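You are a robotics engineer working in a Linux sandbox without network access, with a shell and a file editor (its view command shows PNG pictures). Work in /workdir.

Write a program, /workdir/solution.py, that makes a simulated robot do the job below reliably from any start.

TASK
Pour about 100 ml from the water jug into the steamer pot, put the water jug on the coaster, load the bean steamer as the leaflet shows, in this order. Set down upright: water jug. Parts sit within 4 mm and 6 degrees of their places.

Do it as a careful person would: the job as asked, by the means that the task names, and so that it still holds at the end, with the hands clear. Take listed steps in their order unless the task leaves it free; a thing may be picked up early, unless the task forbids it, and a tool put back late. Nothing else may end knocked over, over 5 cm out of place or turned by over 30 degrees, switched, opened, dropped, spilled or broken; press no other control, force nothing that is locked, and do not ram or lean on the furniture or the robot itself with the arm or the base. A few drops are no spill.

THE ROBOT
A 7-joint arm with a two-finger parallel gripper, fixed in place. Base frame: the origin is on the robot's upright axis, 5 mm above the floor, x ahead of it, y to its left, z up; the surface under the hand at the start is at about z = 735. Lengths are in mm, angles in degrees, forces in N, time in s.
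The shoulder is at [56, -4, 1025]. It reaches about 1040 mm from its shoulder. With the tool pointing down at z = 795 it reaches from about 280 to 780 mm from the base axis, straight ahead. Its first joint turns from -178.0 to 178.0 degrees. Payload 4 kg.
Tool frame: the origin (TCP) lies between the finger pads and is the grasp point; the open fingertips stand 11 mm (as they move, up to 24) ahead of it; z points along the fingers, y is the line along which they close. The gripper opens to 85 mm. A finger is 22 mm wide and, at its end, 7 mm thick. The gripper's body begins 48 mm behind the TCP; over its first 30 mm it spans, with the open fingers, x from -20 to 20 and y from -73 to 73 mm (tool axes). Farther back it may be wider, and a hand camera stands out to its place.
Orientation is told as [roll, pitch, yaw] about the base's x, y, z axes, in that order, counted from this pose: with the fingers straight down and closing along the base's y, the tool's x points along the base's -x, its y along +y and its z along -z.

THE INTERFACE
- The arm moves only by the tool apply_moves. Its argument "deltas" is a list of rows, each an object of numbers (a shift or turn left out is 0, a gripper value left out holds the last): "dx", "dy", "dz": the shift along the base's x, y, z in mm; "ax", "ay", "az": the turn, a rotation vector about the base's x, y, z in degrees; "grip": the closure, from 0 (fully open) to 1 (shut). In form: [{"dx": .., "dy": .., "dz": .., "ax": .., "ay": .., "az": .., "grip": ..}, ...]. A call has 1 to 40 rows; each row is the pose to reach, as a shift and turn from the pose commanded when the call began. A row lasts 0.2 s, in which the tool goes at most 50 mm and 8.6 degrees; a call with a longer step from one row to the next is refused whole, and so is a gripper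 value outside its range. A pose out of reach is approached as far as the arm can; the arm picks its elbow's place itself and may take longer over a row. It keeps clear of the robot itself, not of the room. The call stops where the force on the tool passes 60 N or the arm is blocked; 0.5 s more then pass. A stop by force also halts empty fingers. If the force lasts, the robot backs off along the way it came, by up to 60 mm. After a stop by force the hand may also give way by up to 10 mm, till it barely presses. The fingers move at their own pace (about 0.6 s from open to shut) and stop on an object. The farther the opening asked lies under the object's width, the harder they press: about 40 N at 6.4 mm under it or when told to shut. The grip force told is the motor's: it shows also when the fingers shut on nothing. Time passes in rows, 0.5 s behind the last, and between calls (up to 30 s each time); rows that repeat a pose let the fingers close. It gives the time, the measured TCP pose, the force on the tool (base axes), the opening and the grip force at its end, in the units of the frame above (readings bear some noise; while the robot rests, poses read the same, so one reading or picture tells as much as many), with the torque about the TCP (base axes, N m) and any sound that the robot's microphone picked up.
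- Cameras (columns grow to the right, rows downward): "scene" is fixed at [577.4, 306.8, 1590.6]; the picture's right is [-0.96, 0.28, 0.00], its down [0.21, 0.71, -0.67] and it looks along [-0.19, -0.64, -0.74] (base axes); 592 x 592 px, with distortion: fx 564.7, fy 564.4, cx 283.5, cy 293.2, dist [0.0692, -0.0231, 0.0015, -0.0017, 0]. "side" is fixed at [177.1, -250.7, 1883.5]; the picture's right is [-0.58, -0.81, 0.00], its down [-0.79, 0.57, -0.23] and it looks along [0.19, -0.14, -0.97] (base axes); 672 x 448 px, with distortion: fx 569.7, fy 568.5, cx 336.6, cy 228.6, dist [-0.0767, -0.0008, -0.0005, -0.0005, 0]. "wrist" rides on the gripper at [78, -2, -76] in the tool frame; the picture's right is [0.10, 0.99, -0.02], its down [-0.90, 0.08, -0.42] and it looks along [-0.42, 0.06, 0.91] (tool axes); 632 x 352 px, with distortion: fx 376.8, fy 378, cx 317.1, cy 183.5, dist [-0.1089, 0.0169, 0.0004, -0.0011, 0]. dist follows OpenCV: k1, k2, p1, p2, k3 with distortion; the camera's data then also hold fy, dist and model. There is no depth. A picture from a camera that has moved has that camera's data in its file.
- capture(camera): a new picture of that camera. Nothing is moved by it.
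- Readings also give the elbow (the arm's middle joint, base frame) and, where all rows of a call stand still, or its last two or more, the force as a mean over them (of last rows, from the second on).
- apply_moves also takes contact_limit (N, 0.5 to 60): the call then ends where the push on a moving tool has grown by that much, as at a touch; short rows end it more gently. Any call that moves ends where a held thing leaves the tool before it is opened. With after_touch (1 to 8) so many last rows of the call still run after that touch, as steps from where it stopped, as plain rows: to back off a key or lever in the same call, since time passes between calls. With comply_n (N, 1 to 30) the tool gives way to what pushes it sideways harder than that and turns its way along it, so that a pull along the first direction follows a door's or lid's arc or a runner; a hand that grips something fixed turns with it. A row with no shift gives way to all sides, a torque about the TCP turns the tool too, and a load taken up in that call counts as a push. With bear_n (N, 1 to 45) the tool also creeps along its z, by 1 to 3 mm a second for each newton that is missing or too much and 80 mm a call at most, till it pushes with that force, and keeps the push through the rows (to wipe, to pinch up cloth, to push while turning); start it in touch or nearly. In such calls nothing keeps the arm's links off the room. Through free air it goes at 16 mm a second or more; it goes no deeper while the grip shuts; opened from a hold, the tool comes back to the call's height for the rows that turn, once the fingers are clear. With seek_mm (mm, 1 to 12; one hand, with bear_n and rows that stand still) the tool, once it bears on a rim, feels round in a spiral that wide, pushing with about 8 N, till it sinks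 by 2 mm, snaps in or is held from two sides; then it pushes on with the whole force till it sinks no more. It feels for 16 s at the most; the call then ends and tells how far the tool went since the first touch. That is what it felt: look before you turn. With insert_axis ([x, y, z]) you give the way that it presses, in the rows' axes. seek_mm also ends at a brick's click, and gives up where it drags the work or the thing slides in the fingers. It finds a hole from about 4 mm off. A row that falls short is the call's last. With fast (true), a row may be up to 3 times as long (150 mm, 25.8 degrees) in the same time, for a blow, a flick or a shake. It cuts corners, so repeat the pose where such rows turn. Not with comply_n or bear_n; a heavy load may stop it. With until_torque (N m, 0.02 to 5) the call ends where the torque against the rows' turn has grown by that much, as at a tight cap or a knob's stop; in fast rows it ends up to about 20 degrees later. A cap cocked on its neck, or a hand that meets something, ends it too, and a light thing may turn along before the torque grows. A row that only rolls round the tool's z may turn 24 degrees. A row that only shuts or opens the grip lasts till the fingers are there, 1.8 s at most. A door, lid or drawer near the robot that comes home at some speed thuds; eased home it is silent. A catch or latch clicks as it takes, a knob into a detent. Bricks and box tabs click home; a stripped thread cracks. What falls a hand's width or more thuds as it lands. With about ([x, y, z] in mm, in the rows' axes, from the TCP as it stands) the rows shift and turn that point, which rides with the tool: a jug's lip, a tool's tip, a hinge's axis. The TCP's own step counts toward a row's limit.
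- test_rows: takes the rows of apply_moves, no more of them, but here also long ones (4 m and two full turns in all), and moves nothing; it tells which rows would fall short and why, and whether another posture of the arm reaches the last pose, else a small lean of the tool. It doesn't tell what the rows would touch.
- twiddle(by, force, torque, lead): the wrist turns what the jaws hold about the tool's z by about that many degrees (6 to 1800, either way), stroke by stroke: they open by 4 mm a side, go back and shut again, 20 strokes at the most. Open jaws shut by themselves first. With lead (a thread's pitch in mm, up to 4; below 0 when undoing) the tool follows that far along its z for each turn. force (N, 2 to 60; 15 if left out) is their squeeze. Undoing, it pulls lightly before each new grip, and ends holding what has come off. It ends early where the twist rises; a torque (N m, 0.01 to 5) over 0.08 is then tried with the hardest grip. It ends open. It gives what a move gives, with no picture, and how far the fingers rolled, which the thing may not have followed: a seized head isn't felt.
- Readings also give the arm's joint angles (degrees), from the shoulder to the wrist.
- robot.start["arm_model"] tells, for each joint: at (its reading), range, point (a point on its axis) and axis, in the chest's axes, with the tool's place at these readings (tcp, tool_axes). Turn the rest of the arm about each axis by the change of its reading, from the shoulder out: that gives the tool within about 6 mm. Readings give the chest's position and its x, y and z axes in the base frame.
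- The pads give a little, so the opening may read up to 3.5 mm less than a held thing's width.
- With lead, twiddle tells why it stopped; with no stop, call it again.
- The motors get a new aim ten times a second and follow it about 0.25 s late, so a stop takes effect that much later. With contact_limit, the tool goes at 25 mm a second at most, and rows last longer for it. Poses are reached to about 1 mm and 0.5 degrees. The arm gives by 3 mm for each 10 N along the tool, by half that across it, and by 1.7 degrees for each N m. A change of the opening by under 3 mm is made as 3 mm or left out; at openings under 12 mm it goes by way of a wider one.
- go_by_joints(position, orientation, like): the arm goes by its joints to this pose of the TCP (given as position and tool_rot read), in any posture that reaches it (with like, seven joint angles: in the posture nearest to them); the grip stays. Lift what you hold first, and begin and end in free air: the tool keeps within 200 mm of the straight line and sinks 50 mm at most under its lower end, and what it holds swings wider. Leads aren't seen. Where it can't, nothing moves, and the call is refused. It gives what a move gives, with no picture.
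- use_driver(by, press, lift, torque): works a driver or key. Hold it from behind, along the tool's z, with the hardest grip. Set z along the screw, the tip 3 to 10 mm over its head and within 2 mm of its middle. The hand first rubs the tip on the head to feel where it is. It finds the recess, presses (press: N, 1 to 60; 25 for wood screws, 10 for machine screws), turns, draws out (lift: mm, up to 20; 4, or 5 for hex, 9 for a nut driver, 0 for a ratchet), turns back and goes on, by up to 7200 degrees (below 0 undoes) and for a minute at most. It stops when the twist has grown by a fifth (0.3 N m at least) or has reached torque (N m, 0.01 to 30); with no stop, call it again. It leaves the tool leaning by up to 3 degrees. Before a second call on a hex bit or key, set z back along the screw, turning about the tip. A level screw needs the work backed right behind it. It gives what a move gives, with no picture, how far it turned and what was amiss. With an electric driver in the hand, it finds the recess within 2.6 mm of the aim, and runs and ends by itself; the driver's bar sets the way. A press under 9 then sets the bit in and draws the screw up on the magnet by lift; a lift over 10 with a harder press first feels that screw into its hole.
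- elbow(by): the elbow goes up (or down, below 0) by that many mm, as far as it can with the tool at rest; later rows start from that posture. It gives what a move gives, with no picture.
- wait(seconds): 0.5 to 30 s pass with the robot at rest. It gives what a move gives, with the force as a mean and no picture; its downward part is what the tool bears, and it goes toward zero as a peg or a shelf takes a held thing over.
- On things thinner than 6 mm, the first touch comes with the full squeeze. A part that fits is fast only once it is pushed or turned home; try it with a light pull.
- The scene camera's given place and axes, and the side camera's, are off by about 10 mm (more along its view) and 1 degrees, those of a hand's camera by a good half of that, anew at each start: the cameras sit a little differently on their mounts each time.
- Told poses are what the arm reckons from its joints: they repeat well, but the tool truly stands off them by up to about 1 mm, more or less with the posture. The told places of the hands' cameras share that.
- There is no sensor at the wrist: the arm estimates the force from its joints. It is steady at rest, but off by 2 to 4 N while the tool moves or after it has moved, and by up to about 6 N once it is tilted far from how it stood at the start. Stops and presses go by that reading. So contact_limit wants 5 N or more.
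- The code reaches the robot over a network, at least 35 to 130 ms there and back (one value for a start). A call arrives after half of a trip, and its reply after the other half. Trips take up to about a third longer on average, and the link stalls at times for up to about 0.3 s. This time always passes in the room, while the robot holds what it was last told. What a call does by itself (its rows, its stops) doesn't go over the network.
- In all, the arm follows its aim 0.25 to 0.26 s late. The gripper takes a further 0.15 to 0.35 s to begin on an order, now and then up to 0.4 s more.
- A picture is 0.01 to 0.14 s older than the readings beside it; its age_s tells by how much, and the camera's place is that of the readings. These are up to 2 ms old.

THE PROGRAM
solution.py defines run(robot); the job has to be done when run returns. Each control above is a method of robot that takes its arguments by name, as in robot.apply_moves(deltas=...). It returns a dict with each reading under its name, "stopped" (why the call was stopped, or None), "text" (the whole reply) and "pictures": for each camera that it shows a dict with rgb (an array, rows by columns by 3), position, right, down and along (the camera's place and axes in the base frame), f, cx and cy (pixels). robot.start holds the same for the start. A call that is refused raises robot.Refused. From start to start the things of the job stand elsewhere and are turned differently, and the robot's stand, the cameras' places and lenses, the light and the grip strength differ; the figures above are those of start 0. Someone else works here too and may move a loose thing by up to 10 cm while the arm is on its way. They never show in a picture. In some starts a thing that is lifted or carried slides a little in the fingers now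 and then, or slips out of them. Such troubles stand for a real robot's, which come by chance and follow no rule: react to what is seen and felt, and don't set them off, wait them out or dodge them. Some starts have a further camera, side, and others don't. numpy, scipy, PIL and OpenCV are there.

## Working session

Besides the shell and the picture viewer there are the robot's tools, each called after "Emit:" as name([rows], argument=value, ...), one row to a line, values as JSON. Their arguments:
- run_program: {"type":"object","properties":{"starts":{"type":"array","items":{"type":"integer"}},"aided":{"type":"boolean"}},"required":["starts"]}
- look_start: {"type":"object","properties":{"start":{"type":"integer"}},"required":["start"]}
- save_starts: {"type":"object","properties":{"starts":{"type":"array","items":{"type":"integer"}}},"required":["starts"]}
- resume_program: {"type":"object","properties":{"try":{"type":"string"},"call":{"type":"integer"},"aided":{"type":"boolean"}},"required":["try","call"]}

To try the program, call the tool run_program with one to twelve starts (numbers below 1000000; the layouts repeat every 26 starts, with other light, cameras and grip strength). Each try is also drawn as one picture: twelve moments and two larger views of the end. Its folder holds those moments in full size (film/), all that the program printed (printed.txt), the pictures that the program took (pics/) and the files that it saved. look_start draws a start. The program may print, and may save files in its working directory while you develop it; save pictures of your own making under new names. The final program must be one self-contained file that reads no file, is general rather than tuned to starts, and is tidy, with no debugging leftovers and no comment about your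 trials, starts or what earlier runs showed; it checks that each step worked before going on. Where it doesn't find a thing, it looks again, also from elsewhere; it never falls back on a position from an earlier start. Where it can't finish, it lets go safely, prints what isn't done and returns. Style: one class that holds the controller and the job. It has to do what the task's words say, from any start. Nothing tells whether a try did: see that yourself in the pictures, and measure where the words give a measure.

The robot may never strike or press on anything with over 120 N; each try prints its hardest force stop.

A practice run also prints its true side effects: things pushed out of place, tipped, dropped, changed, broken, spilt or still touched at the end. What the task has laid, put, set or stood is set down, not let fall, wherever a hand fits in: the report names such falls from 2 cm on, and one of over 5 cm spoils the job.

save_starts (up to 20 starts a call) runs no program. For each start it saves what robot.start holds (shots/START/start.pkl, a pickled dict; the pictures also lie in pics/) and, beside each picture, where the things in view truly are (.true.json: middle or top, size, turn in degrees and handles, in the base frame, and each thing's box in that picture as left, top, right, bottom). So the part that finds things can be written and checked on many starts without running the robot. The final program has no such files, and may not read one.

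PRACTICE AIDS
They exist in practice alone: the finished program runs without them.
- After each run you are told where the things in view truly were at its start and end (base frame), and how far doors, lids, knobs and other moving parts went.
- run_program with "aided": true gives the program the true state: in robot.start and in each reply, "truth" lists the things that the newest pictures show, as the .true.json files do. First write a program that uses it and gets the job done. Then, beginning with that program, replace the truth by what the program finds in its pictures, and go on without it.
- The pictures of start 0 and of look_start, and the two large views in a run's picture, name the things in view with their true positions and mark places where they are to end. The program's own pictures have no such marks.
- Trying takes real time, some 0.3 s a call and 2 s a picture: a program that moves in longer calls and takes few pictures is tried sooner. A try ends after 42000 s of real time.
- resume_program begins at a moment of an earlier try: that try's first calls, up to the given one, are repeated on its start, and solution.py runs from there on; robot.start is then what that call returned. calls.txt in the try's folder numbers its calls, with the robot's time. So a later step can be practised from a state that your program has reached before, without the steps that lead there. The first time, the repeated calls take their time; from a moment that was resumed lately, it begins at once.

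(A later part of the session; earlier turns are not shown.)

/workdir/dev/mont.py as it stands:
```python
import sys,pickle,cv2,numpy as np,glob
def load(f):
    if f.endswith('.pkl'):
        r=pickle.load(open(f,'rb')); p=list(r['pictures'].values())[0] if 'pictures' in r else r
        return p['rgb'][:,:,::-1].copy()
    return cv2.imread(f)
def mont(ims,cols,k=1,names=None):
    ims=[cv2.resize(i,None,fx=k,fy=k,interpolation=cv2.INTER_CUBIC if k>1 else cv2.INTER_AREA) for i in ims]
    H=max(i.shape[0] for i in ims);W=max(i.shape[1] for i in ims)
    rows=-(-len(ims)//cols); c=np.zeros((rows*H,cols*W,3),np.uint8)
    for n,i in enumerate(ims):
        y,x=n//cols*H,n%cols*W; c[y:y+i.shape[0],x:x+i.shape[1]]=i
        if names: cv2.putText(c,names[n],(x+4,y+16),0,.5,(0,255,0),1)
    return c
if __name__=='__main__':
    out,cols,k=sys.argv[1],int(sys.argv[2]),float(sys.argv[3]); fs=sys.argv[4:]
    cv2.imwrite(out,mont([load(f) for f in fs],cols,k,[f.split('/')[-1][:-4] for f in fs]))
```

```bash
cd /workdir && cat dev/core.py dev/things.py
```

```text
from collections import namedtuple
from contextlib import suppress
from functools import partial

import cv2
import numpy as np
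from scipy import ndimage, optimize
from scipy.spatial import cKDTree
from scipy.spatial.transform import Rotation

UP = np.array([0.0, 0.0, 1.0])
TOOL_DOWN = np.diag([-1.0, 1.0, -1.0])
HOLE_RINGS = ((14, 8), (26, 12), (38, 20), (50, 24), (62, 32))

JUG_HEIGHT, LIP_RADIUS = 95.0, 41.0
BUNDLE_HEIGHT, BUNDLE_RING = 11.3, 49.5
SIDE_PITCH = 66.0
HOVER = 60.0
PORTION = 100.0
GENTLY = {"speed": 110.0, "spin": 20.0}

Sighting = namedtuple("Sighting", "middle yaw quality")
Grasp = namedtuple("Grasp", "position axes opening squeeze width")


# ---------------------------------------------------------------- geometry

def turn(vector):
    """Rotation matrix of a rotation vector in degrees."""
    return cv2.Rodrigues(np.radians(np.asarray(vector, float)))[0]


def turn_vector(matrix):
    return Rotation.from_matrix(matrix).as_rotvec(degrees=True)


def heading(angle):
    """Level unit vectors at these angles from the base's x."""
    angle = np.radians(angle)
    return np.stack([np.cos(angle), np.sin(angle), np.zeros_like(angle)], -1)


def bearing(vector):
    return float(np.degrees(np.arctan2(vector[1], vector[0])))


def wrap(angle, period=360.0):
    return (angle + period / 2) % period - period / 2


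def at_height(point, z):
    return np.array([point[0], point[1], z], float)


def level_distance(a, b):
    return np.linalg.norm(np.asarray(a)[..., :2] - np.asarray(b)[..., :2], axis=-1)


def tool_axes(yaw, pitch=0.0, roll=0.0):
    """Tool pointing down with its x (the camera's side) at yaw; pitch swings the fingers toward x, roll about x."""
    return turn([0, 0, yaw]) @ turn([0, -pitch, 0]) @ turn([roll, 0, 0]) @ np.diag([1.0, -1.0, -1.0])


def pose_of(reading):
    rotation = Rotation.from_euler("xyz", reading["tool_rot"], degrees=True).as_matrix()
    return np.array(reading["position"], float), rotation @ TOOL_DOWN


# ---------------------------------------------------------------- cameras

def make_view(picture, pose=None, opening=85.0):
    """A picture with its camera's data; pose and opening are the hand's, for the wrist camera."""
    rgb = np.ascontiguousarray(picture["rgb"])
    return {"rgb": rgb, "tone": np.log(cv2.GaussianBlur(rgb.astype(np.float32), (0, 0), 0.6) + 12),
            "pose": pose, "opening": opening,
            "origin": np.array(picture["position"], float),
            "axes": np.stack([picture["right"], picture["down"], picture["along"]], 1).astype(float),
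            "lens": np.array([[picture["f"], 0, picture["cx"]], [0, picture.get("fy", picture["f"]), picture["cy"]],
                              [0, 0, 1.0]]),
            "dist": np.array(picture.get("dist", np.zeros(5)), float)}


def project(view, points):
    """Pixels of base-frame points; those far outside the field come out far outside the picture."""
    local = (np.asarray(points, float) - view["origin"]) @ view["axes"]
    depth = np.maximum(local[..., 2], 1e-3)
    x, y = local[..., 0] / depth, local[..., 1] / depth
    k1, k2, p1, p2, k3 = view["dist"]
    r2 = np.minimum(x * x + y * y, 2.5)
    near = r2 < 2.5
    radial = 1 + r2 * (k1 + r2 * (k2 + r2 * k3))
    u = x * radial + near * (2 * p1 * x * y + p2 * (r2 + 2 * x * x))
    v = y * radial + near * (p1 * (r2 + 2 * y * y) + 2 * p2 * x * y)
    lens = view["lens"]
    return np.stack([u * lens[0, 0] + lens[0, 2], v * lens[1, 1] + lens[1, 2]], -1)


def camera_rays(view, pixels):
    """Unit rays through pixels, in the camera's axes."""
    flat = cv2.undistortPointsIter(np.asarray(pixels, float).reshape(-1, 1, 2), view["lens"], view["dist"],
                                   None, None, (cv2.TERM_CRITERIA_COUNT, 20, 0))[:, 0]
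    rays = np.column_stack([flat, np.ones(len(flat))])
    return rays / np.linalg.norm(rays, axis=1, keepdims=True)


def on_plane(view, pixels, z):
    """Where the rays through pixels meet the level plane at z."""
    rays = camera_rays(view, pixels) @ view["axes"].T
    return view["origin"] + rays * ((z - view["origin"][2]) / rays[:, 2])[:, None]


def sample(image, pixels):
    """Bilinear values of an image at pixels of any shape; zero outside."""
    flat = np.clip(pixels.reshape(-1, 2), -10, 5000).astype(np.float32)
    count = len(flat)
    flat = np.resize(flat, (-(-count // 1024), 1024, 2))
    values = cv2.remap(image, flat, None, cv2.INTER_LINEAR)
    return values.reshape((-1,) + image.shape[2:])[:count].reshape(pixels.shape[:-1] + image.shape[2:])


def eased(seconds):
    """Shares of a way, one to a row, that take about that long at full pace and ease in and out."""
    count = max(int(np.ceil(seconds / 0.2)), 1)
    pace = np.r_[0.33, 0.67, np.ones(max(count - 2, 0)), 0.67, 0.33] if count > 1 else np.array([0.6, 0.4])
    return np.cumsum(pace) / pace.sum()


# ---------------------------------------------------------------- outlines

def clear_of_hand(view):
    """Picture of ones, with zeros at the border and where the fingers are."""
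    if "clear" not in view:
        clear = np.zeros(view["rgb"].shape[:2], np.float32)
        clear[2:-2, 2:-2] = 1
        if view["pose"] is not None:
            position, axes = view["pose"]
            half, tip = view["opening"] / 2, np.interp(view["opening"], [28, 60, 85], [25, 21, 14])
            finger = [(13, half - 2, tip), (13, half + 11, tip), (14, half - 2, tip - 40), (15, half + 18, tip - 45)]
            link = finger[2:] + [(21, 8, -55), (21, 30 + half, -55)]
            for side in (1, -1):
                for part in (finger, link):
                    corners = np.array([(sign * x, side * y, z) for x, y, z in part for sign in (1, -1)])
                    pixels = project(view, position + corners @ axes.T).astype(np.int32)
                    cv2.fillConvexPoly(clear, cv2.convexHull(pixels), 0)
        view["clear"] = clear
    return view["clear"]


def level_grid(middle, half, step):
    """Points of a level square round a middle; rows run along y, columns along x."""
    ticks = np.arange(-int(half / step), int(half / step) + 1) * step
    x, y = np.meshgrid(ticks, ticks)
    return np.stack([x, y, np.zeros_like(x)], -1) + middle


def seen_at(view, points):
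    """Log colours of points, and whether they are in sight."""
    pixels = project(view, points)
    return sample(view["tone"], pixels), sample(clear_of_hand(view), pixels) > 0.99


def correlate(image, kernel):
    return cv2.filter2D(image.astype(np.float32), -1, kernel.astype(np.float32), borderType=cv2.BORDER_CONSTANT)


def ring_score(views, grid, radius):
    """For each grid point as a middle, how much of a level circle is followed by edges."""
    step = grid[0, 1, 0] - grid[0, 0, 0]
    offsets = level_grid(np.zeros(3), radius + 4 * step, step)
    angle = np.arctan2(offsets[..., 1], offsets[..., 0])
    ring = np.exp(-0.5 * ((np.linalg.norm(offsets, axis=-1) - radius) / step) ** 2)
    ring /= ring.sum()
    total = shown = 0.0
    for view in views:
        tone, clear = seen_at(view, grid)
        clear = ndimage.binary_erosion(clear, np.ones((3, 3)))
        gx, gy = cv2.Sobel(tone, -1, 1, 0) / 8, cv2.Sobel(tone, -1, 0, 1) / 8
        weight = clear / ((gx * gx + gy * gy).sum(2) + 0.003)
        total += correlate((gx * gx - gy * gy).sum(2) * weight, ring * np.cos(2 * angle))
        total += correlate((2 * gx * gy).sum(2) * weight, ring * np.sin(2 * angle))
        shown += correlate(clear, ring)
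    return total / np.maximum(shown, 0.9)


def disc_contrast(views, grid, radius, mix):
    """For each grid point as a middle, by how much a mix of log colours is higher in a disc than round it."""
    step = grid[0, 1, 0] - grid[0, 0, 0]
    distance = np.linalg.norm(level_grid(np.zeros(3), radius + 12, step), axis=-1)
    total = shown = 0.0
    for view in views:
        tone, clear = seen_at(view, grid)
        total, shown = total + (tone @ np.array(mix)) * clear, shown + clear
    means, enough = [], True
    for area in (distance < radius - 2, np.abs(distance - radius - 8) < 4):
        share = correlate(shown, area / area.sum())
        means.append(correlate(total, area / area.sum()) / np.maximum(share, 1e-3))
        enough &= share > 0.5
    return (means[0] - means[1]) * enough


def best_places(score, grid, least, apart=30.0):
    """The grid points where a score peaks above a least value, the best first."""
    size = 2 * int(apart / (grid[0, 1, 0] - grid[0, 0, 0])) + 1
    peaks = (score == ndimage.maximum_filter(score, size)) & (score > least)
    return list(grid[peaks][np.argsort(-score[peaks])])


def best_sightings(scores, yaws, grid, least, apart):
    """The same, for a score that was taken at several yaws."""
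    found = []
    for place in best_places(scores.max(0), grid, least, apart):
        column, row = np.round((place - grid[0, 0])[:2] / (grid[0, 1, 0] - grid[0, 0, 0])).astype(int)
        found.append(Sighting(place, yaws[scores[:, row, column].argmax()], scores[:, row, column].max()))
    return found


def soften(step):
    return step / (np.abs(step) + 0.3)


def edges(points, outward, mix=(0, 0, 0)):
    """Part of a model: at each point, a mix of log colours falls outward. With no mix, any change counts."""
    points, outward, mix = np.broadcast_arrays(np.array(points, float), outward, mix)
    return np.stack([points - outward, points + outward, mix], 1)


def lines(points, across, mix):
    """Part of a model: at each point, a mix of log colours is higher than on both sides."""
    half = np.array(across) / 2
    return np.vstack([edges(points + half, half, mix), edges(points - half, -half, mix)])


def mirrored(*parts):
    """A model made of a quarter and its mirror images in x and y."""
    quarter = np.vstack(parts)
    return np.vstack([quarter * [[x, y, 1], [x, y, 1], [1, 1, 1]] for x in (1, -1) for y in (1, -1)])


def placed(model, height, yaw):
    """A model raised and turned."""
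    return np.concatenate([model[:, :2] @ turn([0, 0, yaw]).T + height * UP, model[:, 2:]], 1)


def agreement(views, model, middle, axes, least_shown=0.5):
    """How well, from 0 to 1, the views show a model in a pose; there may be many middles."""
    points, mix = model[:, :2] @ axes.T + np.asarray(middle)[..., None, None, :], model[:, 2]
    total = shown = 0.0
    for view in views:
        tone, clear = seen_at(view, points)
        change, clear = tone[..., 0, :] - tone[..., 1, :], clear.all(-1)
        step = np.where(mix.any(1), (change * mix).sum(-1), np.linalg.norm(change, axis=-1))
        total, shown = total + (soften(step) * clear).sum(-1), shown + clear.sum(-1)
    return total / np.maximum(shown, least_shown * len(model))


def climb(score, start, steps):
    """The nearest peak of a score, and its height."""
    start = np.asarray(start, float)
    for share in (1.0, 0.4):
        simplex = np.vstack([start, start + share * np.diag(np.broadcast_to(steps, start.shape))])
        found = optimize.minimize(lambda x: -score(x), start, method="Nelder-Mead",
                                  options={"initial_simplex": simplex, "xatol": 0.05, "fatol": 1e-3})
        start = found.x
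    return start, -found.fun


def widened(model):
    """A model that also takes edges a little off their places."""
    return edges(model[:, :2].mean(1), model[:, 1] - model[:, 0], model[:, 2])


def refine(views, model, middle, axes, moves):
    """The blend of moves (rows of a shift and a turn) that fits a model best, and how well it then fits."""
    def score(x, shape):
        change = x @ moves
        return agreement(views, shape, middle + change[:3], turn(change[3:]) @ axes)

    x, _ = climb(partial(score, shape=widened(model)), np.zeros(len(moves)), 2.0)
    x, quality = climb(partial(score, shape=model), x, 0.7)
    return x @ moves, quality


def settle(views, model, middle, yaw=0.0, free="xy"):
    """Fit an upright model from a rough pose; free names what may change of x, y, z and the angle a."""
    moves = np.eye(6)[[{"x": 0, "y": 1, "z": 2, "a": 5}[name] for name in free]]
    change, quality = refine(views, model, middle, turn([0, 0, yaw]), moves)
    return Sighting(middle + change[:3], yaw + change[5], quality)


def confirmed(view, model, thing):
    """A thing as it was seen before, if a new view still shows it there; or None."""
    seen = settle([view], model, thing.middle, thing.yaw)
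    return thing if seen.quality > 0.15 and level_distance(seen.middle, thing.middle) < 8 else None


def search(views, model, middles, yaws):
    """Fit a coarse upright model from the best of many middles and yaws."""
    scores = np.array([agreement(views, model, middles, turn([0, 0, yaw])) for yaw in yaws])
    row, column = np.unravel_index(scores.argmax(), scores.shape)
    return settle(views, model, middles[column], yaws[row], "xya")


def best_yaw(views, model, middle, yaws):
    return max(yaws, key=lambda yaw: agreement(views, model, middle, turn([0, 0, yaw])))


# ---------------------------------------------------------------- the things

AROUND = heading(np.arange(0.0, 360.0, 4.0))
LIGHT, DARK = np.full(3, 1 / 3), np.full(3, -1 / 3)
RED, GREEN, BLUE, YELLOW = (1, -1, 0), (-1, 1, 0), (-0.8, 0, 1), (0, 1, -0.7)
DIVIDERS = {"blue divider": BLUE, "yellow divider": YELLOW}
BUNDLES = {"first bundle": 45, "second bundle": 135, "third bundle": -45, "fourth bundle": -135}
SEATS = {"lid": 52.0, **dict.fromkeys(DIVIDERS, 44.0), **dict.fromkeys(BUNDLES, 4 + BUNDLE_HEIGHT)}


def handles_model(height):
    return mirrored(lines([(x, 22.3, height) for x in range(88, 106, 2)], (0, 4.5, 0), DARK),
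                    lines([(112, y, height) for y in range(2, 16, 3)], (4.5, 0, 0), DARK))


def divider_model(colour):
    """The top edge of a divider, about its middle."""
    return mirrored(edges([(x, 2, 0) for x in range(6, 76, 4)], (0, 0.9, 0), colour),
                    edges([(77, y, 0) for y in np.linspace(0, 0.9, 4)], (1.2, 0, 0), colour))


def divider_end_model(colour):
    """The lower corner of a divider's end, as the wrist camera sees it when the divider is held."""
    hue = np.array(colour) - np.mean(colour)
    return np.vstack([lines([(x, 0, -31) for x in np.arange(66, 77.5, 0.5)], (0, 5, 0), hue),
                      lines([(x, 0, -31) for x in np.arange(77.5, 85, 0.25)], (0, 5, 0), -hue)])


def bundle_model(side_mix):
    """The band, sides and ends of a bundle, about its middle."""
    return mirrored(edges([(5.2, y, np.sqrt(144 - y * y)) for y in np.arange(0.5, 9)], (-1.2, 0, 0), GREEN),
                    edges([(x, 11.9, 0) for x in range(8, 25, 2)], (0, 1.2, 0), side_mix),
                    edges([(29, y, 4) for y in (2, 6)], (2, 0, 0), GREEN))


def jug_model():
    angle = np.arange(-180.0, 180.0, 4.0)
    radius = 39 + 7.3 * np.exp(-((180 - np.abs(angle)) / 21) ** 2)
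    handle = np.vstack([edges([(x, side * 10.3, 85) for x in range(45, 66)], (0, side, 0), BLUE) for side in (1, -1)])
    return np.vstack([lines(radius[:, None] * heading(angle) + 93.5 * UP, 2 * heading(angle), BLUE), handle])


POT_RIM = lines(80 * AROUND + 69.5 * UP, 2.5 * AROUND, LIGHT)
POT = np.vstack([POT_RIM, handles_model(56)])
BASKET_HANDLES = handles_model(46)
DIVIDED_BASKET = np.vstack([placed(POT_RIM, -10, 0), placed(divider_model(BLUE), 44, 90),
                            placed(divider_model(YELLOW), 44, 0)])
LID = np.vstack([edges(17.5 * AROUND + 55.5 * UP, AROUND), edges(72 * AROUND + 12 * UP, AROUND),
                 edges(83.3 * AROUND + 8 * UP, AROUND)])
COASTER = edges(48 * AROUND + 5 * UP, 1.2 * AROUND, RED)
JUG = jug_model()
WALL = lines([(0, y, 0) for y in range(-180, 181, 20)], (14, 0, 0), DARK)
LEAFLET = np.vstack([edges([(0, y, 0) for y in range(-195, 196, 30)], (-10, 0, 0), (-1, 0, 1))]
                    + [edges([(0.55 * z, side * 210, z) for z in range(15, 120, 20)], (0, side * 10, 0), (-1, 0, 1))
                       for side in (1, -1)])
BUNDLE = bundle_model(GREEN)
SHADED_BUNDLE = np.vstack([bundle_model((-1, 0.7, 0)),
                           mirrored(lines([(x, 0, 8.5) for x in (15, 20, 25)], (0, 2, 0), DARK))])


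def pot_places(views, grid):
    return best_places(ring_score(views, grid + 70 * UP, 80.5), grid, 0.5)


def lid_places(views, grid):
    knob = np.clip(disc_contrast(views, grid + 54 * UP, 17, DARK), -0.2, 0.6)
    rings = ring_score(views, grid + 8 * UP, 83.3) + ring_score(views, grid + 12 * UP, 72)
    return best_places(rings + knob, grid, 1.0)


def coaster_places(views, grid):
    red = np.minimum(disc_contrast(views, grid + 6 * UP, 48, RED), 0.4)
    return best_places(ring_score(views, grid + 6 * UP, 48) + red, grid, 0.6)


def jug_places(views, grid):
    blue = np.minimum(disc_contrast(views, grid + 70 * UP, 40, (-1, 0, 1)), 0.4)
    return best_places(ring_score(views, grid + 95 * UP, 39.5) + blue, grid, 0.5)


def fit_pot(views, place):
    rim = settle(views, POT_RIM, place)
    return settle(views, POT, rim.middle, best_yaw(views, POT, rim.middle, range(0, 180, 2)), "xya")


def fit_lid(views, place):
    return settle(views, LID, place)


def fit_coaster(views, place):
    return settle(views, COASTER, place)


def fit_jug(views, place):
    fits = [settle(views, JUG, place, best_yaw(views, JUG, place, range(first, first + 90, 2)), "xya")
            for first in range(0, 360, 90)]
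    best = max(fits, key=lambda fit: fit.quality)
    return settle(views, JUG, best.middle, best_yaw(views, JUG, best.middle, range(360)), "xya")


ROUND_THINGS = {"pot": (pot_places, fit_pot, 95, 0.4), "lid": (lid_places, fit_lid, 40, 0.55),
                "coaster": (coaster_places, fit_coaster, 20, 0.3), "jug": (jug_places, fit_jug, 50, 0.22)}


def fit_basket(view, foot, reach=130.0, near_yaw=None):
    """The basket's foot and the yaw of its handles, where its foot is near a place; or None."""
    holes = match_holes(view, foot[2] + 4, foot, reach, least=20)
    if holes is None:
        return None
    middle, yaw = level_pattern(view, holes, foot[2] + 4)
    middle = middle - 4 * UP
    if near_yaw is None:
        near_yaw = best_yaw([view], BASKET_HANDLES, middle, (yaw, yaw + 90))
    return Sighting(middle, near_yaw + wrap(yaw - near_yaw, 90), len(holes[0]) / len(hole_pattern()))


def fit_divided_basket(view, foot, yaw):
    """The basket near a pose, by its rim and the cross of its dividers; or None."""
    grid = level_grid(foot, 210, 2.0)
    fits = [settle([view], DIVIDED_BASKET, place, best_yaw([view], DIVIDED_BASKET, place, yaw + np.arange(-44, 45)), "xya")
            for place in [foot] + best_places(ring_score([view], grid + 60 * UP, 80.5), grid, 0.3)[:1]]
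    return max((fit for fit in fits if fit.quality > 0.25), key=lambda fit: fit.quality, default=None)


def find_dividers(views, grid, colour):
    """The top edges of dividers of a colour, at the grid's height, the likeliest first."""
    step, size = grid[0, 1, 0] - grid[0, 0, 0], len(grid)
    sights = [seen_at(view, grid) for view in views]
    maps = [np.where(clear, tone @ np.array(colour), np.nan).astype(np.float32) for tone, clear in sights]
    yaws, scores = np.arange(0.0, 180.0, 2.5), []
    for yaw in yaws:
        warp = cv2.getRotationMatrix2D((size // 2, size // 2), yaw, 1.0)
        total = shown = 0.0
        for image in maps:
            image = cv2.warpAffine(image, warp, (size, size), borderValue=np.nan)
            for gap in (round(6 / step), round(14 / step)):
                ridge = image - np.maximum(np.roll(image, gap, 0), np.roll(image, -gap, 0))
                ridge[:gap] = ridge[-gap:] = np.nan
                total, shown = total + np.nan_to_num(soften(ridge)), shown + np.isfinite(ridge)
        ridge = (total / np.maximum(shown, 1)).astype(np.float32)
        own, longer = (cv2.blur(ridge, (round(length / step) | 1, 1), borderType=cv2.BORDER_CONSTANT)
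                       for length in (154, 185))
        scores.append(cv2.warpAffine(2 * own - 1.2 * longer, cv2.invertAffineTransform(warp), (size, size)))
    return best_sightings(np.array(scores), yaws, grid, 0.1, 40.0)


def find_bundles(views, grid):
    """The bundles whose middles lie at about the grid's height, the clearest first."""
    step = grid[0, 1, 0] - grid[0, 0, 0]
    total = shown = 0.0
    for view in views:
        tone, clear = seen_at(view, grid + 6 * UP)
        weight = clear * np.exp(-level_distance(grid, view["origin"]) / 60)
        total, shown = total + weight * (tone[..., 1] - tone[..., ::2].max(-1)), shown + weight
    green = np.where(shown > 0, total / np.maximum(shown, 1e-30), -0.2).astype(np.float32)
    green = cv2.GaussianBlur(green, (0, 0), 2 / step)

    def beside(yaw, along, across):
        x, y, _ = np.round((along * heading(yaw) + across * heading(yaw + 90)) / step).astype(int)
        return np.roll(green, (-y, -x), (0, 1))

    yaws, scores = np.arange(0.0, 180.0, 10.0), []
    for yaw in yaws:
        beans = np.minimum(*(np.mean([beside(yaw, end * x, y) for x in (12, 22) for y in (-6, 6)], 0)
                             for end in (1, -1)))
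        band = np.maximum(beside(yaw, 0, 5), beside(yaw, 0, -5))
        ground = np.mean([beside(yaw, x, y) for x in (-16, 16) for y in (-19, 19)], 0)
        scores.append(np.minimum(np.minimum((beans - band) / 2, beans - ground), beans + 0.12))
    return best_sightings(np.array(scores), yaws, grid, 0.1, 16.0)


def refit_bundle(views, bundle):
    """A bundle's place and height from two views, if both show it there."""
    fit = max((settle(views, BUNDLE, bundle.middle + rise * UP, bundle.yaw, "xyza") for rise in (-3, 5)),
              key=lambda fit: fit.quality)
    return fit._replace(quality=min(agreement([view], BUNDLE, fit.middle, turn([0, 0, fit.yaw])) for view in views))


# ---------------------------------------------------------------- the water

def jug_radius(height):
    return 31.05 + 0.07 * height


def water_volume(level):
    """Millilitres in the upright jug at a level over its foot."""
    return np.pi * (jug_radius(level) ** 3 - jug_radius(2.5) ** 3) / (3 * 0.07) / 1000


def water_level(views, foot, lowest=8.0):
    """The height of the water's dark edge over the jug's foot, and how clear it is."""
    levels = np.arange(lowest, 80.0, 0.25)
    scores = [agreement(views, lines((jug_radius(level) - 1.2) * AROUND + level * UP, 1.3 * AROUND, DARK), foot,
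                        np.eye(3)) for level in levels]
    return levels[np.argmax(scores)], max(scores)


def volume_kept(tilt):
    """Millilitres that stay in the jug when it is tipped over its spout by so many degrees."""
    height = np.arange(2.75, JUG_HEIGHT, 0.5)
    radius = jug_radius(height)
    edge = np.clip((LIP_RADIUS - (JUG_HEIGHT - height) / np.tan(np.radians(tilt))) / radius, -1, 1)
    return np.sum(radius ** 2 * (np.arccos(edge) - edge * np.sqrt(1 - edge ** 2))) * 0.5 / 1000
```

```bash
cd /workdir && cat dev/grasps.py dev/looks.py; cat dev/debug.py dev/off.py
```

```text
# ---------------------------------------------------------------- grasps and room for the hand

SHAPES = {"pot": [(0, 0, 70, 83), (98, 0, 60, 28), (-98, 0, 60, 28)],
          "basket": [(0, 0, 60, 83), (98, 0, 50, 28), (-98, 0, 50, 28)],
          "lid": [(0, 0, 14, 84), (0, 0, 28, 55), (0, 0, 56, 18)],
          "coaster": [(0, 0, 6, 48)],
          "jug": [(0, 0, 95, 41), (-30, 0, 95, 17), (48, 0, 89, 12), (61, 0, 89, 12)],
          "divider": [(x, 0, 0, 3) for x in range(-75, 76, 10)],
          "bundle": [(x, 0, 12, 13) for x in (-19, -7, 7, 19)],
          "leaflet": [(z / 2 + 8, y, z, 20) for z in range(25, 266, 30) for y in range(-195, 196, 30)],
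          "wall": [(20000, 0, 2000, 20003)]}


def fingertip(opening):
    """How far the fingertips stand ahead of the TCP."""
    return np.interp(opening, [28, 60, 85], [23.6, 19.5, 11.0])


def hand_balls(opening):
    """The hand as balls: x, y, z and radius in the tool frame."""
    half, tip = opening / 2, fingertip(opening)
    bend = np.array([0, half + 17, tip - 53, 15])
    knuckle = np.array([0, 46 + opening / 8, -66 - opening / 4, 14])
    side = np.array([(x, half + 4 + depth / 8, tip - depth, 5 + depth / 10) for x in (-5, 5) for depth in (5, 17, 30)]
                    + [bend, (bend + knuckle) / 2, knuckle, (0, 15, -66, 18), (55, 28, -147, 22)])
    body = [(0, 0, -100, 37), (0, 0, -135, 38), (0, 0, -175, 38), (0, 0, -220, 38), (0, 0, -265, 42),
            (0, 0, -310, 60), (83, 0, -90, 21), (-38, 0, -100, 20), (-38, 0, -118, 20)]
    return np.vstack([side, side * [1, -1, 1, 1], body])


def posts_of(name, thing):
    """A thing as upright posts: x, y, top and radius."""
    shape = np.array(SHAPES[name.split()[-1]], float)
    return np.column_stack([shape[:, :3] @ turn([0, 0, thing.yaw]).T + thing.middle, shape[:, 3]])


def hand_room(position, axes, opening, posts):
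    """The least distance between the hand and any post."""
    balls = hand_balls(opening)
    centres = position + balls[:, :3] @ axes.T
    beside = np.maximum(level_distance(centres[:, None], posts) - posts[:, 3], 0)
    over = np.maximum(centres[:, 2:] - posts[:, 2], 0)
    return (np.hypot(beside, over) - balls[:, 3:]).min()


def floor_room(own, posts):
    """The least level distance between two sets of posts."""
    return (level_distance(own[:, None], posts) - posts[:, 3] - own[:, 3:]).min()


def carried(grasp, thing, middle, yaw):
    """The grasp once the thing in it has been taken to another middle and yaw."""
    swing = turn([0, 0, yaw - thing.yaw])
    return grasp._replace(position=middle + swing @ (grasp.position - thing.middle), axes=swing @ grasp.axes)


def way_out(axes):
    """How opened fingers leave a thing. From the side they sink a little, so that a handle can't hang on them."""
    return HOVER * UP if axes[2, 2] < -0.5 else -42 * heading(bearing(axes[:, 2])) - 4 * UP


def handle_grasp(jug):
    """From the side, with one finger between the jug and its handle."""
    axes = turn(3.0 * heading(jug.yaw + 90)) @ tool_axes(jug.yaw + 90, SIDE_PITCH)
    return Grasp(jug.middle + 64 * heading(jug.yaw) + 50 * UP - 15 * axes[:, 2], axes, 19.0, 0.0, 10.0)


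def body_grasp(jug, angle):
    """Round the jug's body, coming from the side at an angle to its handle."""
    axes = tool_axes(jug.yaw + angle, SIDE_PITCH)
    return Grasp(jug.middle + 64 * UP - 6 * axes[:, 2], axes, 85.0, 70.0, 76.0)


def wall_grasp(basket, angle, side, pitch):
    axes = tool_axes(basket.yaw + angle + side, pitch)
    return Grasp(basket.middle + 80.5 * heading(basket.yaw + angle) + 45 * UP - 10 * axes[:, 2], axes, 22.0, 0.0, 4.0)


def divider_grasp(divider, end, pitch):
    """Beside the slot, so that the camera sees one end."""
    axes = tool_axes(divider.yaw + end, pitch)
    return Grasp(divider.middle + 17 * heading(divider.yaw + end) - 9 * UP - 15 * axes[:, 2], axes, 16.0, 0.0, 4.0)


def knob_grasp(lid, yaw, pitch):
    axes = tool_axes(yaw, pitch)
    return Grasp(lid.middle + 46 * UP - 12 * axes[:, 2], axes, 55.0, 0.0, 34.0)


def bundle_grasp(bundle, angle, pitch, roll, opening=35.0):
    """Across the bundle (angle 0 or 180) or over its ends (90 or -90), with the fingertips just off the surface."""
    axes = tool_axes(bundle.yaw + angle, pitch, roll)
    opening, squeeze, width = (74.0, 55.0, 59.0) if angle % 180 else (opening, 19.5, 23.5)
    droop = 11 * abs(axes[2, 0]) + (opening / 2 + 6) * abs(axes[2, 1])
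    depth = min(8.0, (BUNDLE_HEIGHT - 1.5 - droop) / -axes[2, 2])
    return Grasp(bundle.middle + (depth - fingertip(width)) * axes[:, 2], axes, opening, squeeze, width)


def lean_in_basket(basket, middle, yaw):
    """The roll at which the hand passes between the rim and the dividers on its way to a bundle's middle."""
    outward = basket.yaw + 45 + 90 * np.floor((bearing(middle - basket.middle) - basket.yaw) / 90)
    aside = (middle - basket.middle - 40 * heading(outward)) @ heading(yaw + 90)
    return float(np.clip(np.degrees(np.arctan(aside / 45)), -20, 20))

    # ------------------------------------------------------------ looking

    def snap(self):
        picture = self.robot.capture(camera="wrist")["pictures"]["wrist"]
        return remounted(make_view(picture, pose_of(self.reading), self.opening), self.mount_error)

    def picture_from(self, stations):
        """A picture from the first (camera place, tool axes) that the arm reaches with room to spare; or None."""
        posts = self.posts()
        for camera, axes in stations:
            position = camera - axes @ (self.camera_place + self.mount_error[:3])
            if self.room_on_way(position, axes, 85.0, posts) > 20:
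                self.travel(position, axes)
                if self.opening < 80:
                    self.set_opening(85.0)
                return self.snap()
        return None

    def look(self, target, distance, yaws=None, lean=0.0):
        """A picture of a point from above it, or from as near above it as the arm gets."""
        yaws = self.azimuth(target) + np.array([0, 40, -40, 80, -80]) if yaws is None else yaws
        tilt = bearing([self.camera_axes[2, 2], -self.camera_axes[0, 2]])
        view = self.picture_from((target - (distance + back) * tool_axes(yaw, lean + more)[:, 2],
                                  tool_axes(yaw, lean + more + tilt))
                                 for more in (0, 6, -6, 12, -12, 20, -20, 28) for back in (0, 35, 70) for yaw in yaws)
        if view is None:
            raise RuntimeError("the camera can't be brought over a thing")
        return view

    def survey(self, again=False):
        """Pictures of the whole table from a high arc round the robot; again takes them from other places."""
        stations = [(angle, 450, 36) for angle in (50, 25, 0, -25, -50)]
        if again:
            stations = [(angle, 450, pitch) for angle in (-62, -37, -12, 12, 37, 62) for pitch in (15, 42)]
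        views = [self.picture_from((at_height(self.shoulder + radius * heading(self.ahead + angle), self.table + 500),
                                    tool_axes(self.ahead + angle, pitch - less)) for less in (0, 5, 10))
                 for angle, radius, pitch in stations]
        self.overview = [view for view in views if view is not None]

    def whole_table(self, height=0.0):
        return level_grid(at_height(self.shoulder + 550 * heading(self.ahead), self.table + height), 660, 2.0)

    def find_fixtures(self):
        """Note the wall beside the table and the leaflet on it, which the hand has to stay clear of."""
        middle, aside = at_height(self.shoulder + 480 * heading(self.ahead), self.table), self.ahead - 90
        across = middle + np.arange(200, 900, 4)[:, None] * heading(aside)
        behind = level_grid(middle + 260 * heading(self.ahead), 300, 15).reshape(-1, 3)
        found = {"wall": search(self.overview, WALL, across, aside + np.arange(-40, 41, 1.5)),
                 "leaflet": search(self.overview, LEAFLET, behind, self.ahead + np.arange(-40, 41, 4))}
        self.fixtures = np.vstack([np.zeros(4)] + [posts_of(*item) for item in found.items() if item[1].quality > 0.3])

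    def calibrate_camera(self):
        """Find the wrist camera's true mounting and the table's height from views of the basket's holes."""
        self.mount_error = np.zeros(6)
        self.go_by_joints(at_height(self.shoulder + 450 * heading(self.ahead), self.table + 370), tool_axes(self.ahead))
        self.survey(again=bool(self.overview))
        self.find_fixtures()
        found = [(view, match_holes(view, self.table + 4)) for view in self.overview]
        view, holes = max(found, key=lambda pair: len(pair[1][0]) if pair[1] else 0)
        if holes is None:
            raise RuntimeError("the basket isn't in sight")
        floor = level_pattern(view, holes, self.table + 4)[0]
        sightings = []
        for yaw, pitch, roll, aside in ((0, 25, 0, 0), (0, 25, 27, -80), (80, 5, -8, 70), (80, 48, -10, 0),
                                        (0, 25, -27, 80), (-80, 5, 8, -70), (-80, 48, 10, 0), (0, 20, 0, 0)):
            choices = [tool_axes(self.azimuth(floor) + share * yaw, pitch, roll) for share in (1, 0.75, 0.5)]
            view = self.picture_from((floor - axes @ self.camera_axes @ [aside, -10, 280], axes) for axes in choices)
            holes = view and match_holes(view, floor[2], floor)
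            if holes:
                sightings.append((view, holes))
        if len(sightings) < 5:
            raise RuntimeError("too few pictures show the basket's holes")
        error, floor, misfit = calibrate(sightings, floor[2])
        if misfit.max() > 5:
            raise RuntimeError("the pictures of the basket disagree")
        self.mount_error, self.table = error, floor[2] - 4
        self.overview = [remounted(view, error) for view in self.overview]
        self.things["basket"] = fit_basket(remounted(sightings[-1][0], error), floor - 4 * UP)

    def inspect_round(self, name, place):
        """Look down on the pot, lid, coaster or jug near a place."""
        places, fit, height, least = ROUND_THINGS[name]
        view = self.look(place + height * UP, 250)
        fits = [fit([view], near) for near in places([view], level_grid(place, 230, 2.0))[:3]]
        fits = [fit for fit in fits
                if fit.quality > least and (name != "pot" or fit_basket(view, fit.middle, 20) is None)]
        return max(fits, key=lambda fit: fit.quality, default=None), view

    def inspect_basket(self, name, place):
        view = self.look(place, 260)
        if self.divided:
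            return fit_divided_basket(view, at_height(place, self.table + 60), self.things[name].yaw), view
        for height in sorted((self.table, self.table + 60), key=lambda z: abs(z - place[2])):
            basket = fit_basket(view, at_height(place, height))
            if basket:
                return basket, view
        return None, view

    def inspect_divider(self, name, place):
        azimuth = self.azimuth(place)
        yaw = azimuth + wrap(self.things[name].yaw - azimuth, 180) if name in self.things else azimuth
        view = self.look(place, 230, [yaw, yaw + 90, yaw - 90])
        fits = [settle([view], divider_model(DIVIDERS[name]), middle, yaw, "xya")
                for middle, yaw, quality in find_dividers([view], level_grid(place, 220, 1.5), DIVIDERS[name])[:3]
                if quality > 0.25]
        return next((fit for fit in fits if fit.quality > 0.2), None), view

    def inspect_bundle(self, name, place):
        """The clearest bundle near a place, on the table or in the basket, that isn't one of the others."""
        view, fits = self.look(place, 220), []
        for height, model, loose in ((14, BUNDLE, True), (64 + BUNDLE_HEIGHT, SHADED_BUNDLE, False)):
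            middle = at_height(place, self.table + height)
            starts = find_bundles([view], level_grid(middle, 160, 1.5))[:6]
            starts.append(Sighting(middle, best_yaw([view], widened(model), middle, range(0, 180, 4)), 0.0))
            fits += [settle([view], model, start.middle, start.yaw, "xya") for start in starts
                     if self.in_basket(start.middle) != loose]
        fits = [fit for fit in fits if fit.quality > 0.34 and self.may_be(name, fit.middle)]
        return max(fits, key=lambda fit: fit.quality - level_distance(fit.middle, place) / 300, default=None), view

    def on_table(self, place):
        """Whether a place is within reach, and neither behind the leaflet nor in the wall."""
        way = np.column_stack([np.linspace(self.shoulder, place, 40), np.zeros(40)])
        return 280 < level_distance(place, self.shoulder) < 990 and floor_room(way, self.fixtures) > 0

    def in_basket(self, place):
        return level_distance(place, self.things["basket"].middle) < 90

    def may_be(self, name, place):
        """Whether no other bundle is known to lie at a place."""
        return all(level_distance(place, self.things[other].middle) > 18
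                   for other in BUNDLES if other in self.things and other != name)

    def likely_places(self, name):
        """Where the overview suggests that a thing is."""
        if name in ROUND_THINGS:
            places = ROUND_THINGS[name][0](self.overview, self.whole_table())
        elif name in DIVIDERS:
            places = [seen.middle for seen in find_dividers(self.overview, self.whole_table(48), DIVIDERS[name])]
            places[1:1] = [self.things[other].middle for other in DIVIDERS if other in self.things]
        elif name in BUNDLES:
            places = [middle for middle, _, quality in find_bundles(self.overview, self.whole_table(14))
                      if quality > 0.17 and not self.in_basket(middle) and self.may_be(name, middle)]
        else:
            places = [place for grid in map(self.whole_table, (0, 60))
                      for place in best_places(ring_score(self.overview, grid + 60 * UP, 80.5), grid, 0.45)[:2]]
        return list(filter(self.on_table, places))[:4]

    def places_to_try(self, name):
        """Where a thing was last seen, then where pictures from more and more viewpoints suggest it."""
        if name in self.things:
            yield self.things[name].middle
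            if name in SEATS and self.things["basket"].middle[2] > self.table + 30:
                yield self.things["basket"].middle + SEATS[name] * UP
            self.survey()
        yield from self.likely_places(name)
        self.overview += [self.look(at_height(self.things[other].middle, self.table), 430)
                          for other in ("coaster", "jug", "pot") if other in self.things]
        yield from self.likely_places(name)
        self.survey(again=True)
        yield from self.likely_places(name)

    def locate(self, name):
        """See where a thing is now, from right above it. Gives the thing and the picture."""
        inspect = (self.inspect_round if name in ROUND_THINGS else self.inspect_divider if name in DIVIDERS
                   else self.inspect_bundle if name in BUNDLES else self.inspect_basket)
        for place in self.places_to_try(name):
            for _ in range(4):
                thing, view = inspect(name, place)
                if thing is None or not self.on_table(thing.middle):
                    break
                self.things[name] = thing
                if level_distance(thing.middle, place) < (4 if name in DIVIDERS else 20):
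                    return thing, view
                place = thing.middle
        raise RuntimeError(f"the {name} isn't in sight")

    def find_things(self):
        self.find_fixtures()
        for name in ("lid", "pot", *DIVIDERS, "jug", "coaster", *BUNDLES):
            if name not in self.things:
                self.locate(name)
        self.board = np.array([np.r_[self.things[name].middle, 135] for name in DIVIDERS])

import pickle,builtins,sys,traceback,os
_log=open('log.txt','w')
def log(*a): builtins.print(*a,file=_log,flush=True)
def print(*a): log('PRINT',*a); builtins.print(*a)
np.set_printoptions(precision=1,suppress=True,linewidth=220)
class Proxy:
    def __init__(s,r): s.r=r; s.start=r.start; s.Refused=r.Refused; s.n=0; s.pics=[]; s.job=None; s.truth=[]; s.before=s.taken=None
    def __getattr__(s,name):
        def call(**k):
            who='/'.join(f.name for f in traceback.extract_stack()[:-1] if hasattr(BeanSteamerJob,f.name) and f.name not in('run','attempt','follow'))
            try: r=getattr(s.r,name)(**k)
            except s.Refused as e: log('REFUSED',who,e); raise
            s.n+=1
            if name=='capture':
                s.truth=r.get('truth') or []; j=s.job
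                s.pics.append(dict(who=who,cam={a:b for a,b in r['pictures'][k['camera']].items() if a!='rgb'},pose=pose_of(j.reading) if k['camera']=='wrist' else None,opening=j.opening,mount=j.mount_error,table=j.table,truth=s.truth,things={a:tuple(b) for a,b in j.things.items()},held=j.held and tuple(j.held)))
                log(f'#{s.n} PIC{len(s.pics)}',who)
                if not j.held: s.before=s.truth
                elif s.truth and getattr(s,'before',None) and getattr(s,'taken',None):
                    p,R=pose_of(j.reading); k=s.taken.split()[-1]
                    A=[u for u in s.before if k in u['name']]; B=[u for u in s.truth if k in u['name']]
                    if A and B:
                        a=min(A,key=lambda u:np.linalg.norm(u['centre']-j.held.position)); b=min(B,key=lambda u:np.linalg.norm(u['centre']-p))
                        d=R.T@(b['centre']-p)-j.held.axes.T@(a['centre']-j.held.position)
                        log('  = INHAND','SLID' if np.linalg.norm(d)>2.6 else '',s.taken,d,'tilt',b['tilt'])
            else:
                ex={a:b for a,b in r.items() if 'sound' in a}
                log(f'#{s.n}',who,'t',r['t'],r['position'],r['tool_rot'],'F',r['force'],'w',r['grip_width'],r['grip_force'],'q',[int(x) for x in r['joint angles']],('STOP '+r['stopped']) if r['stopped'] else '',ex or '', r['text'][:300].replace('\n',' ') if 'seek_mm' in k else '')
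            return r
        return call
def fmt(x):
    if isinstance(x,Sighting): return f'<{x.middle} {x.yaw:.1f} q{x.quality:.2f}>'
    if isinstance(x,dict): return 'view'
    if isinstance(x,tuple): return '('+', '.join(map(fmt,x))+')'
    return f'{x:.2f}' if isinstance(x,float) else str(x)
def err(px,name,t):
    T=[u for u in px.truth if name.split()[-1] in u['name']]
    if not T or t is None: return ''
    u=min(T,key=lambda u:level_distance(u['centre'],t.middle));c=np.array(u['centre'])
    if 'bundle' not in name: c[2]=u['foot_top_z']['divider' in name]
    if name=='jug': c=c-11.3*heading(u['yaw'])
    return f"err {t.middle-c} {wrap(t.yaw-u['yaw'],90):.1f} tilt {u['tilt']}"
def traced(n):
    f=getattr(BeanSteamerJob,n)
    def g(s,*a,**k):
        if n=='take': s.robot.taken=a[0]
        r=f(s,*a,**k); nm=a[0] if a and isinstance(a[0],str) else ''
        log('  =',n,nm,fmt(r),err(s.robot,nm,r[0]) if n.startswith('inspect_') and nm else fmt(s.things[nm])+err(s.robot,nm,s.things[nm]) if n=='take' else ''); return r
    setattr(BeanSteamerJob,n,g)
for n in 'inspect_round inspect_basket inspect_divider inspect_bundle choose lower press free_place seen_in_hand slide_seen take'.split():
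    if hasattr(BeanSteamerJob,n): traced(n)
def tracef(n):
    f=globals()[n]
    def g(*a,**k):
        r=f(*a,**k); who=sys._getframe(1).f_code.co_name
        if hasattr(BeanSteamerJob,who): log('  =',who,n,fmt(r),f'moved {r.middle-a[2]} {r.yaw-(a[3] if len(a)>3 else 0):.1f}' if n=='settle' else '')
        return r
    globals()[n]=g
for n in 'calibrate water_level water_volume settle fit_basket fit_divided_basket'.split(): tracef(n)
def run(robot):
    px=Proxy(robot); first=0
    if 'arm_model' in robot.start and robot.start['t']<1: job=BeanSteamerJob(px)
    else:
        job=BeanSteamerJob.__new__(BeanSteamerJob); first,d=pickle.loads(STATE); job.__dict__.update(d); job.robot=px; job.overview=[]
        job.things={a:Sighting(*b) for a,b in d['things'].items()}; job.held=d['held'] and Grasp(*d['held']); job.reading=robot.wait(seconds=0.5)
    px.job=job; att=job.attempt; steps=job.steps(); job.steps=lambda:steps[first:LAST]; states={}
    def attempt(what,step):
        i=[w for w,_ in steps].index(what); log('=====',i,what,'call',px.n)
        d={a:b for a,b in job.__dict__.items() if a not in('robot','overview','attempt','steps','reading')}; d['things']={a:tuple(b) for a,b in job.things.items()}; d['held']=job.held and tuple(job.held)
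        states[i]=pickle.dumps((i,d)); return att(what,step)
    job.attempt=attempt
    try: job.run()
    finally: pickle.dump((px.pics,states),open('meta.pkl','wb'))
import sys,glob,pickle,json
sys.path.insert(0,'/workdir/dev')
exec(''.join(open(f'/workdir/dev/{n}.py').read() for n in 'core vision things grasps motion looks job'.split()))
from mont import mont
np.set_printoptions(precision=2,suppress=True,linewidth=160)
def lv(f):
    r=pickle.load(open(f,'rb')); k=list(r['pictures'])[0]
    v=make_view(r['pictures'][k],pose_of(r) if 'tool_rot' in r and k=='wrist' else None,r.get('grip_width',85)); v['truth']=r.get('truth'); v['name']=f.split('/')[-1][:-4]; v['r']=r
    return v
def tr(v,n): return [t for t in v['truth'] if n in t['name']]
def bright(im,target=110):
    im=im.astype(np.float32); return np.clip(im*target/max(np.percentile(im,70),1),0,255).astype(np.uint8)
def save(name,im): cv2.imwrite('/workdir/tmp/'+name+'.png',im[:,:,::-1] if im.ndim==3 else im)
def fix(v,x):
    w=dict(v);p,R=v['pose'];w['origin']=v['origin']+R@x[:3];w['axes']=v['axes']@turn(x[3:6]);return w
def rect(v,o,ex,ey,xr,yr,k=4,grid=10,gain=110):
    xs=np.arange(xr[0],xr[1],1/k);ys=np.arange(yr[1],yr[0],-1/k)
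    P=np.array(o,float)+xs[None,:,None]*ex+ys[:,None,None]*ey
    im=cv2.remap(v['rgb'],project(v,P).astype(np.float32),None,cv2.INTER_CUBIC);im=bright(im,gain)
    if grid:
        for x in range(-300,300,grid):
            for y in range(-300,300,grid):
                cv2.circle(im,(int((x-xr[0])*k),int((yr[1]-y)*k)),1 if x and y else 2,(255,255,0) if x%50 and y%50 else (0,255,0),-1)
    return im
RUNS=sorted(glob.glob('/workdir/runs/008*'))
def views(run,pat):
    he=np.load(run+'/he.npy')
    return [remounted(lv(f),he) for f in sorted(glob.glob(run+'/v'+pat+'.pkl'))],he[6]
X,Y=np.array([1.,0,0]),np.array([0,1.,0])
def pics(run,who=''):
    run=glob.glob('/workdir/runs/'+run)[0];M=pickle.load(open(run+'/meta.pkl','rb'))[0];F=sorted([f for f in glob.glob(run+'/pics/*.png') if '/000_' not in f],key=lambda f:int(f.split('/')[-1].split('_')[0]))[-len(M):];out=[]
    assert len(F)==len(M),(len(F),len(M))
    for i,(m,f) in enumerate(zip(M,F)):
        if not re.search(who,m['who']): continue
        v=make_view({**m['cam'],'rgb':cv2.imread(f)[:,:,::-1]},m['pose'],m['opening'])
        if m['pose'] is not None: v=remounted(v,m['mount'])
        v.update(truth=m['truth'],name=f"{i+1} {m['who'].split('/')[0]}",table=m['table'],things={a:Sighting(*b) for a,b in m['things'].items()},held=m['held'],i=i+1);out.append(v)
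    return out
def dots(im,v,P,c=(255,255,0)):
    for p in project(v,P).reshape(-1,2): cv2.circle(im,tuple(np.round(np.clip(p,-9,2000)*4).astype(int).tolist()),2,c,-1,cv2.LINE_AA,2)
    return im
import re
```

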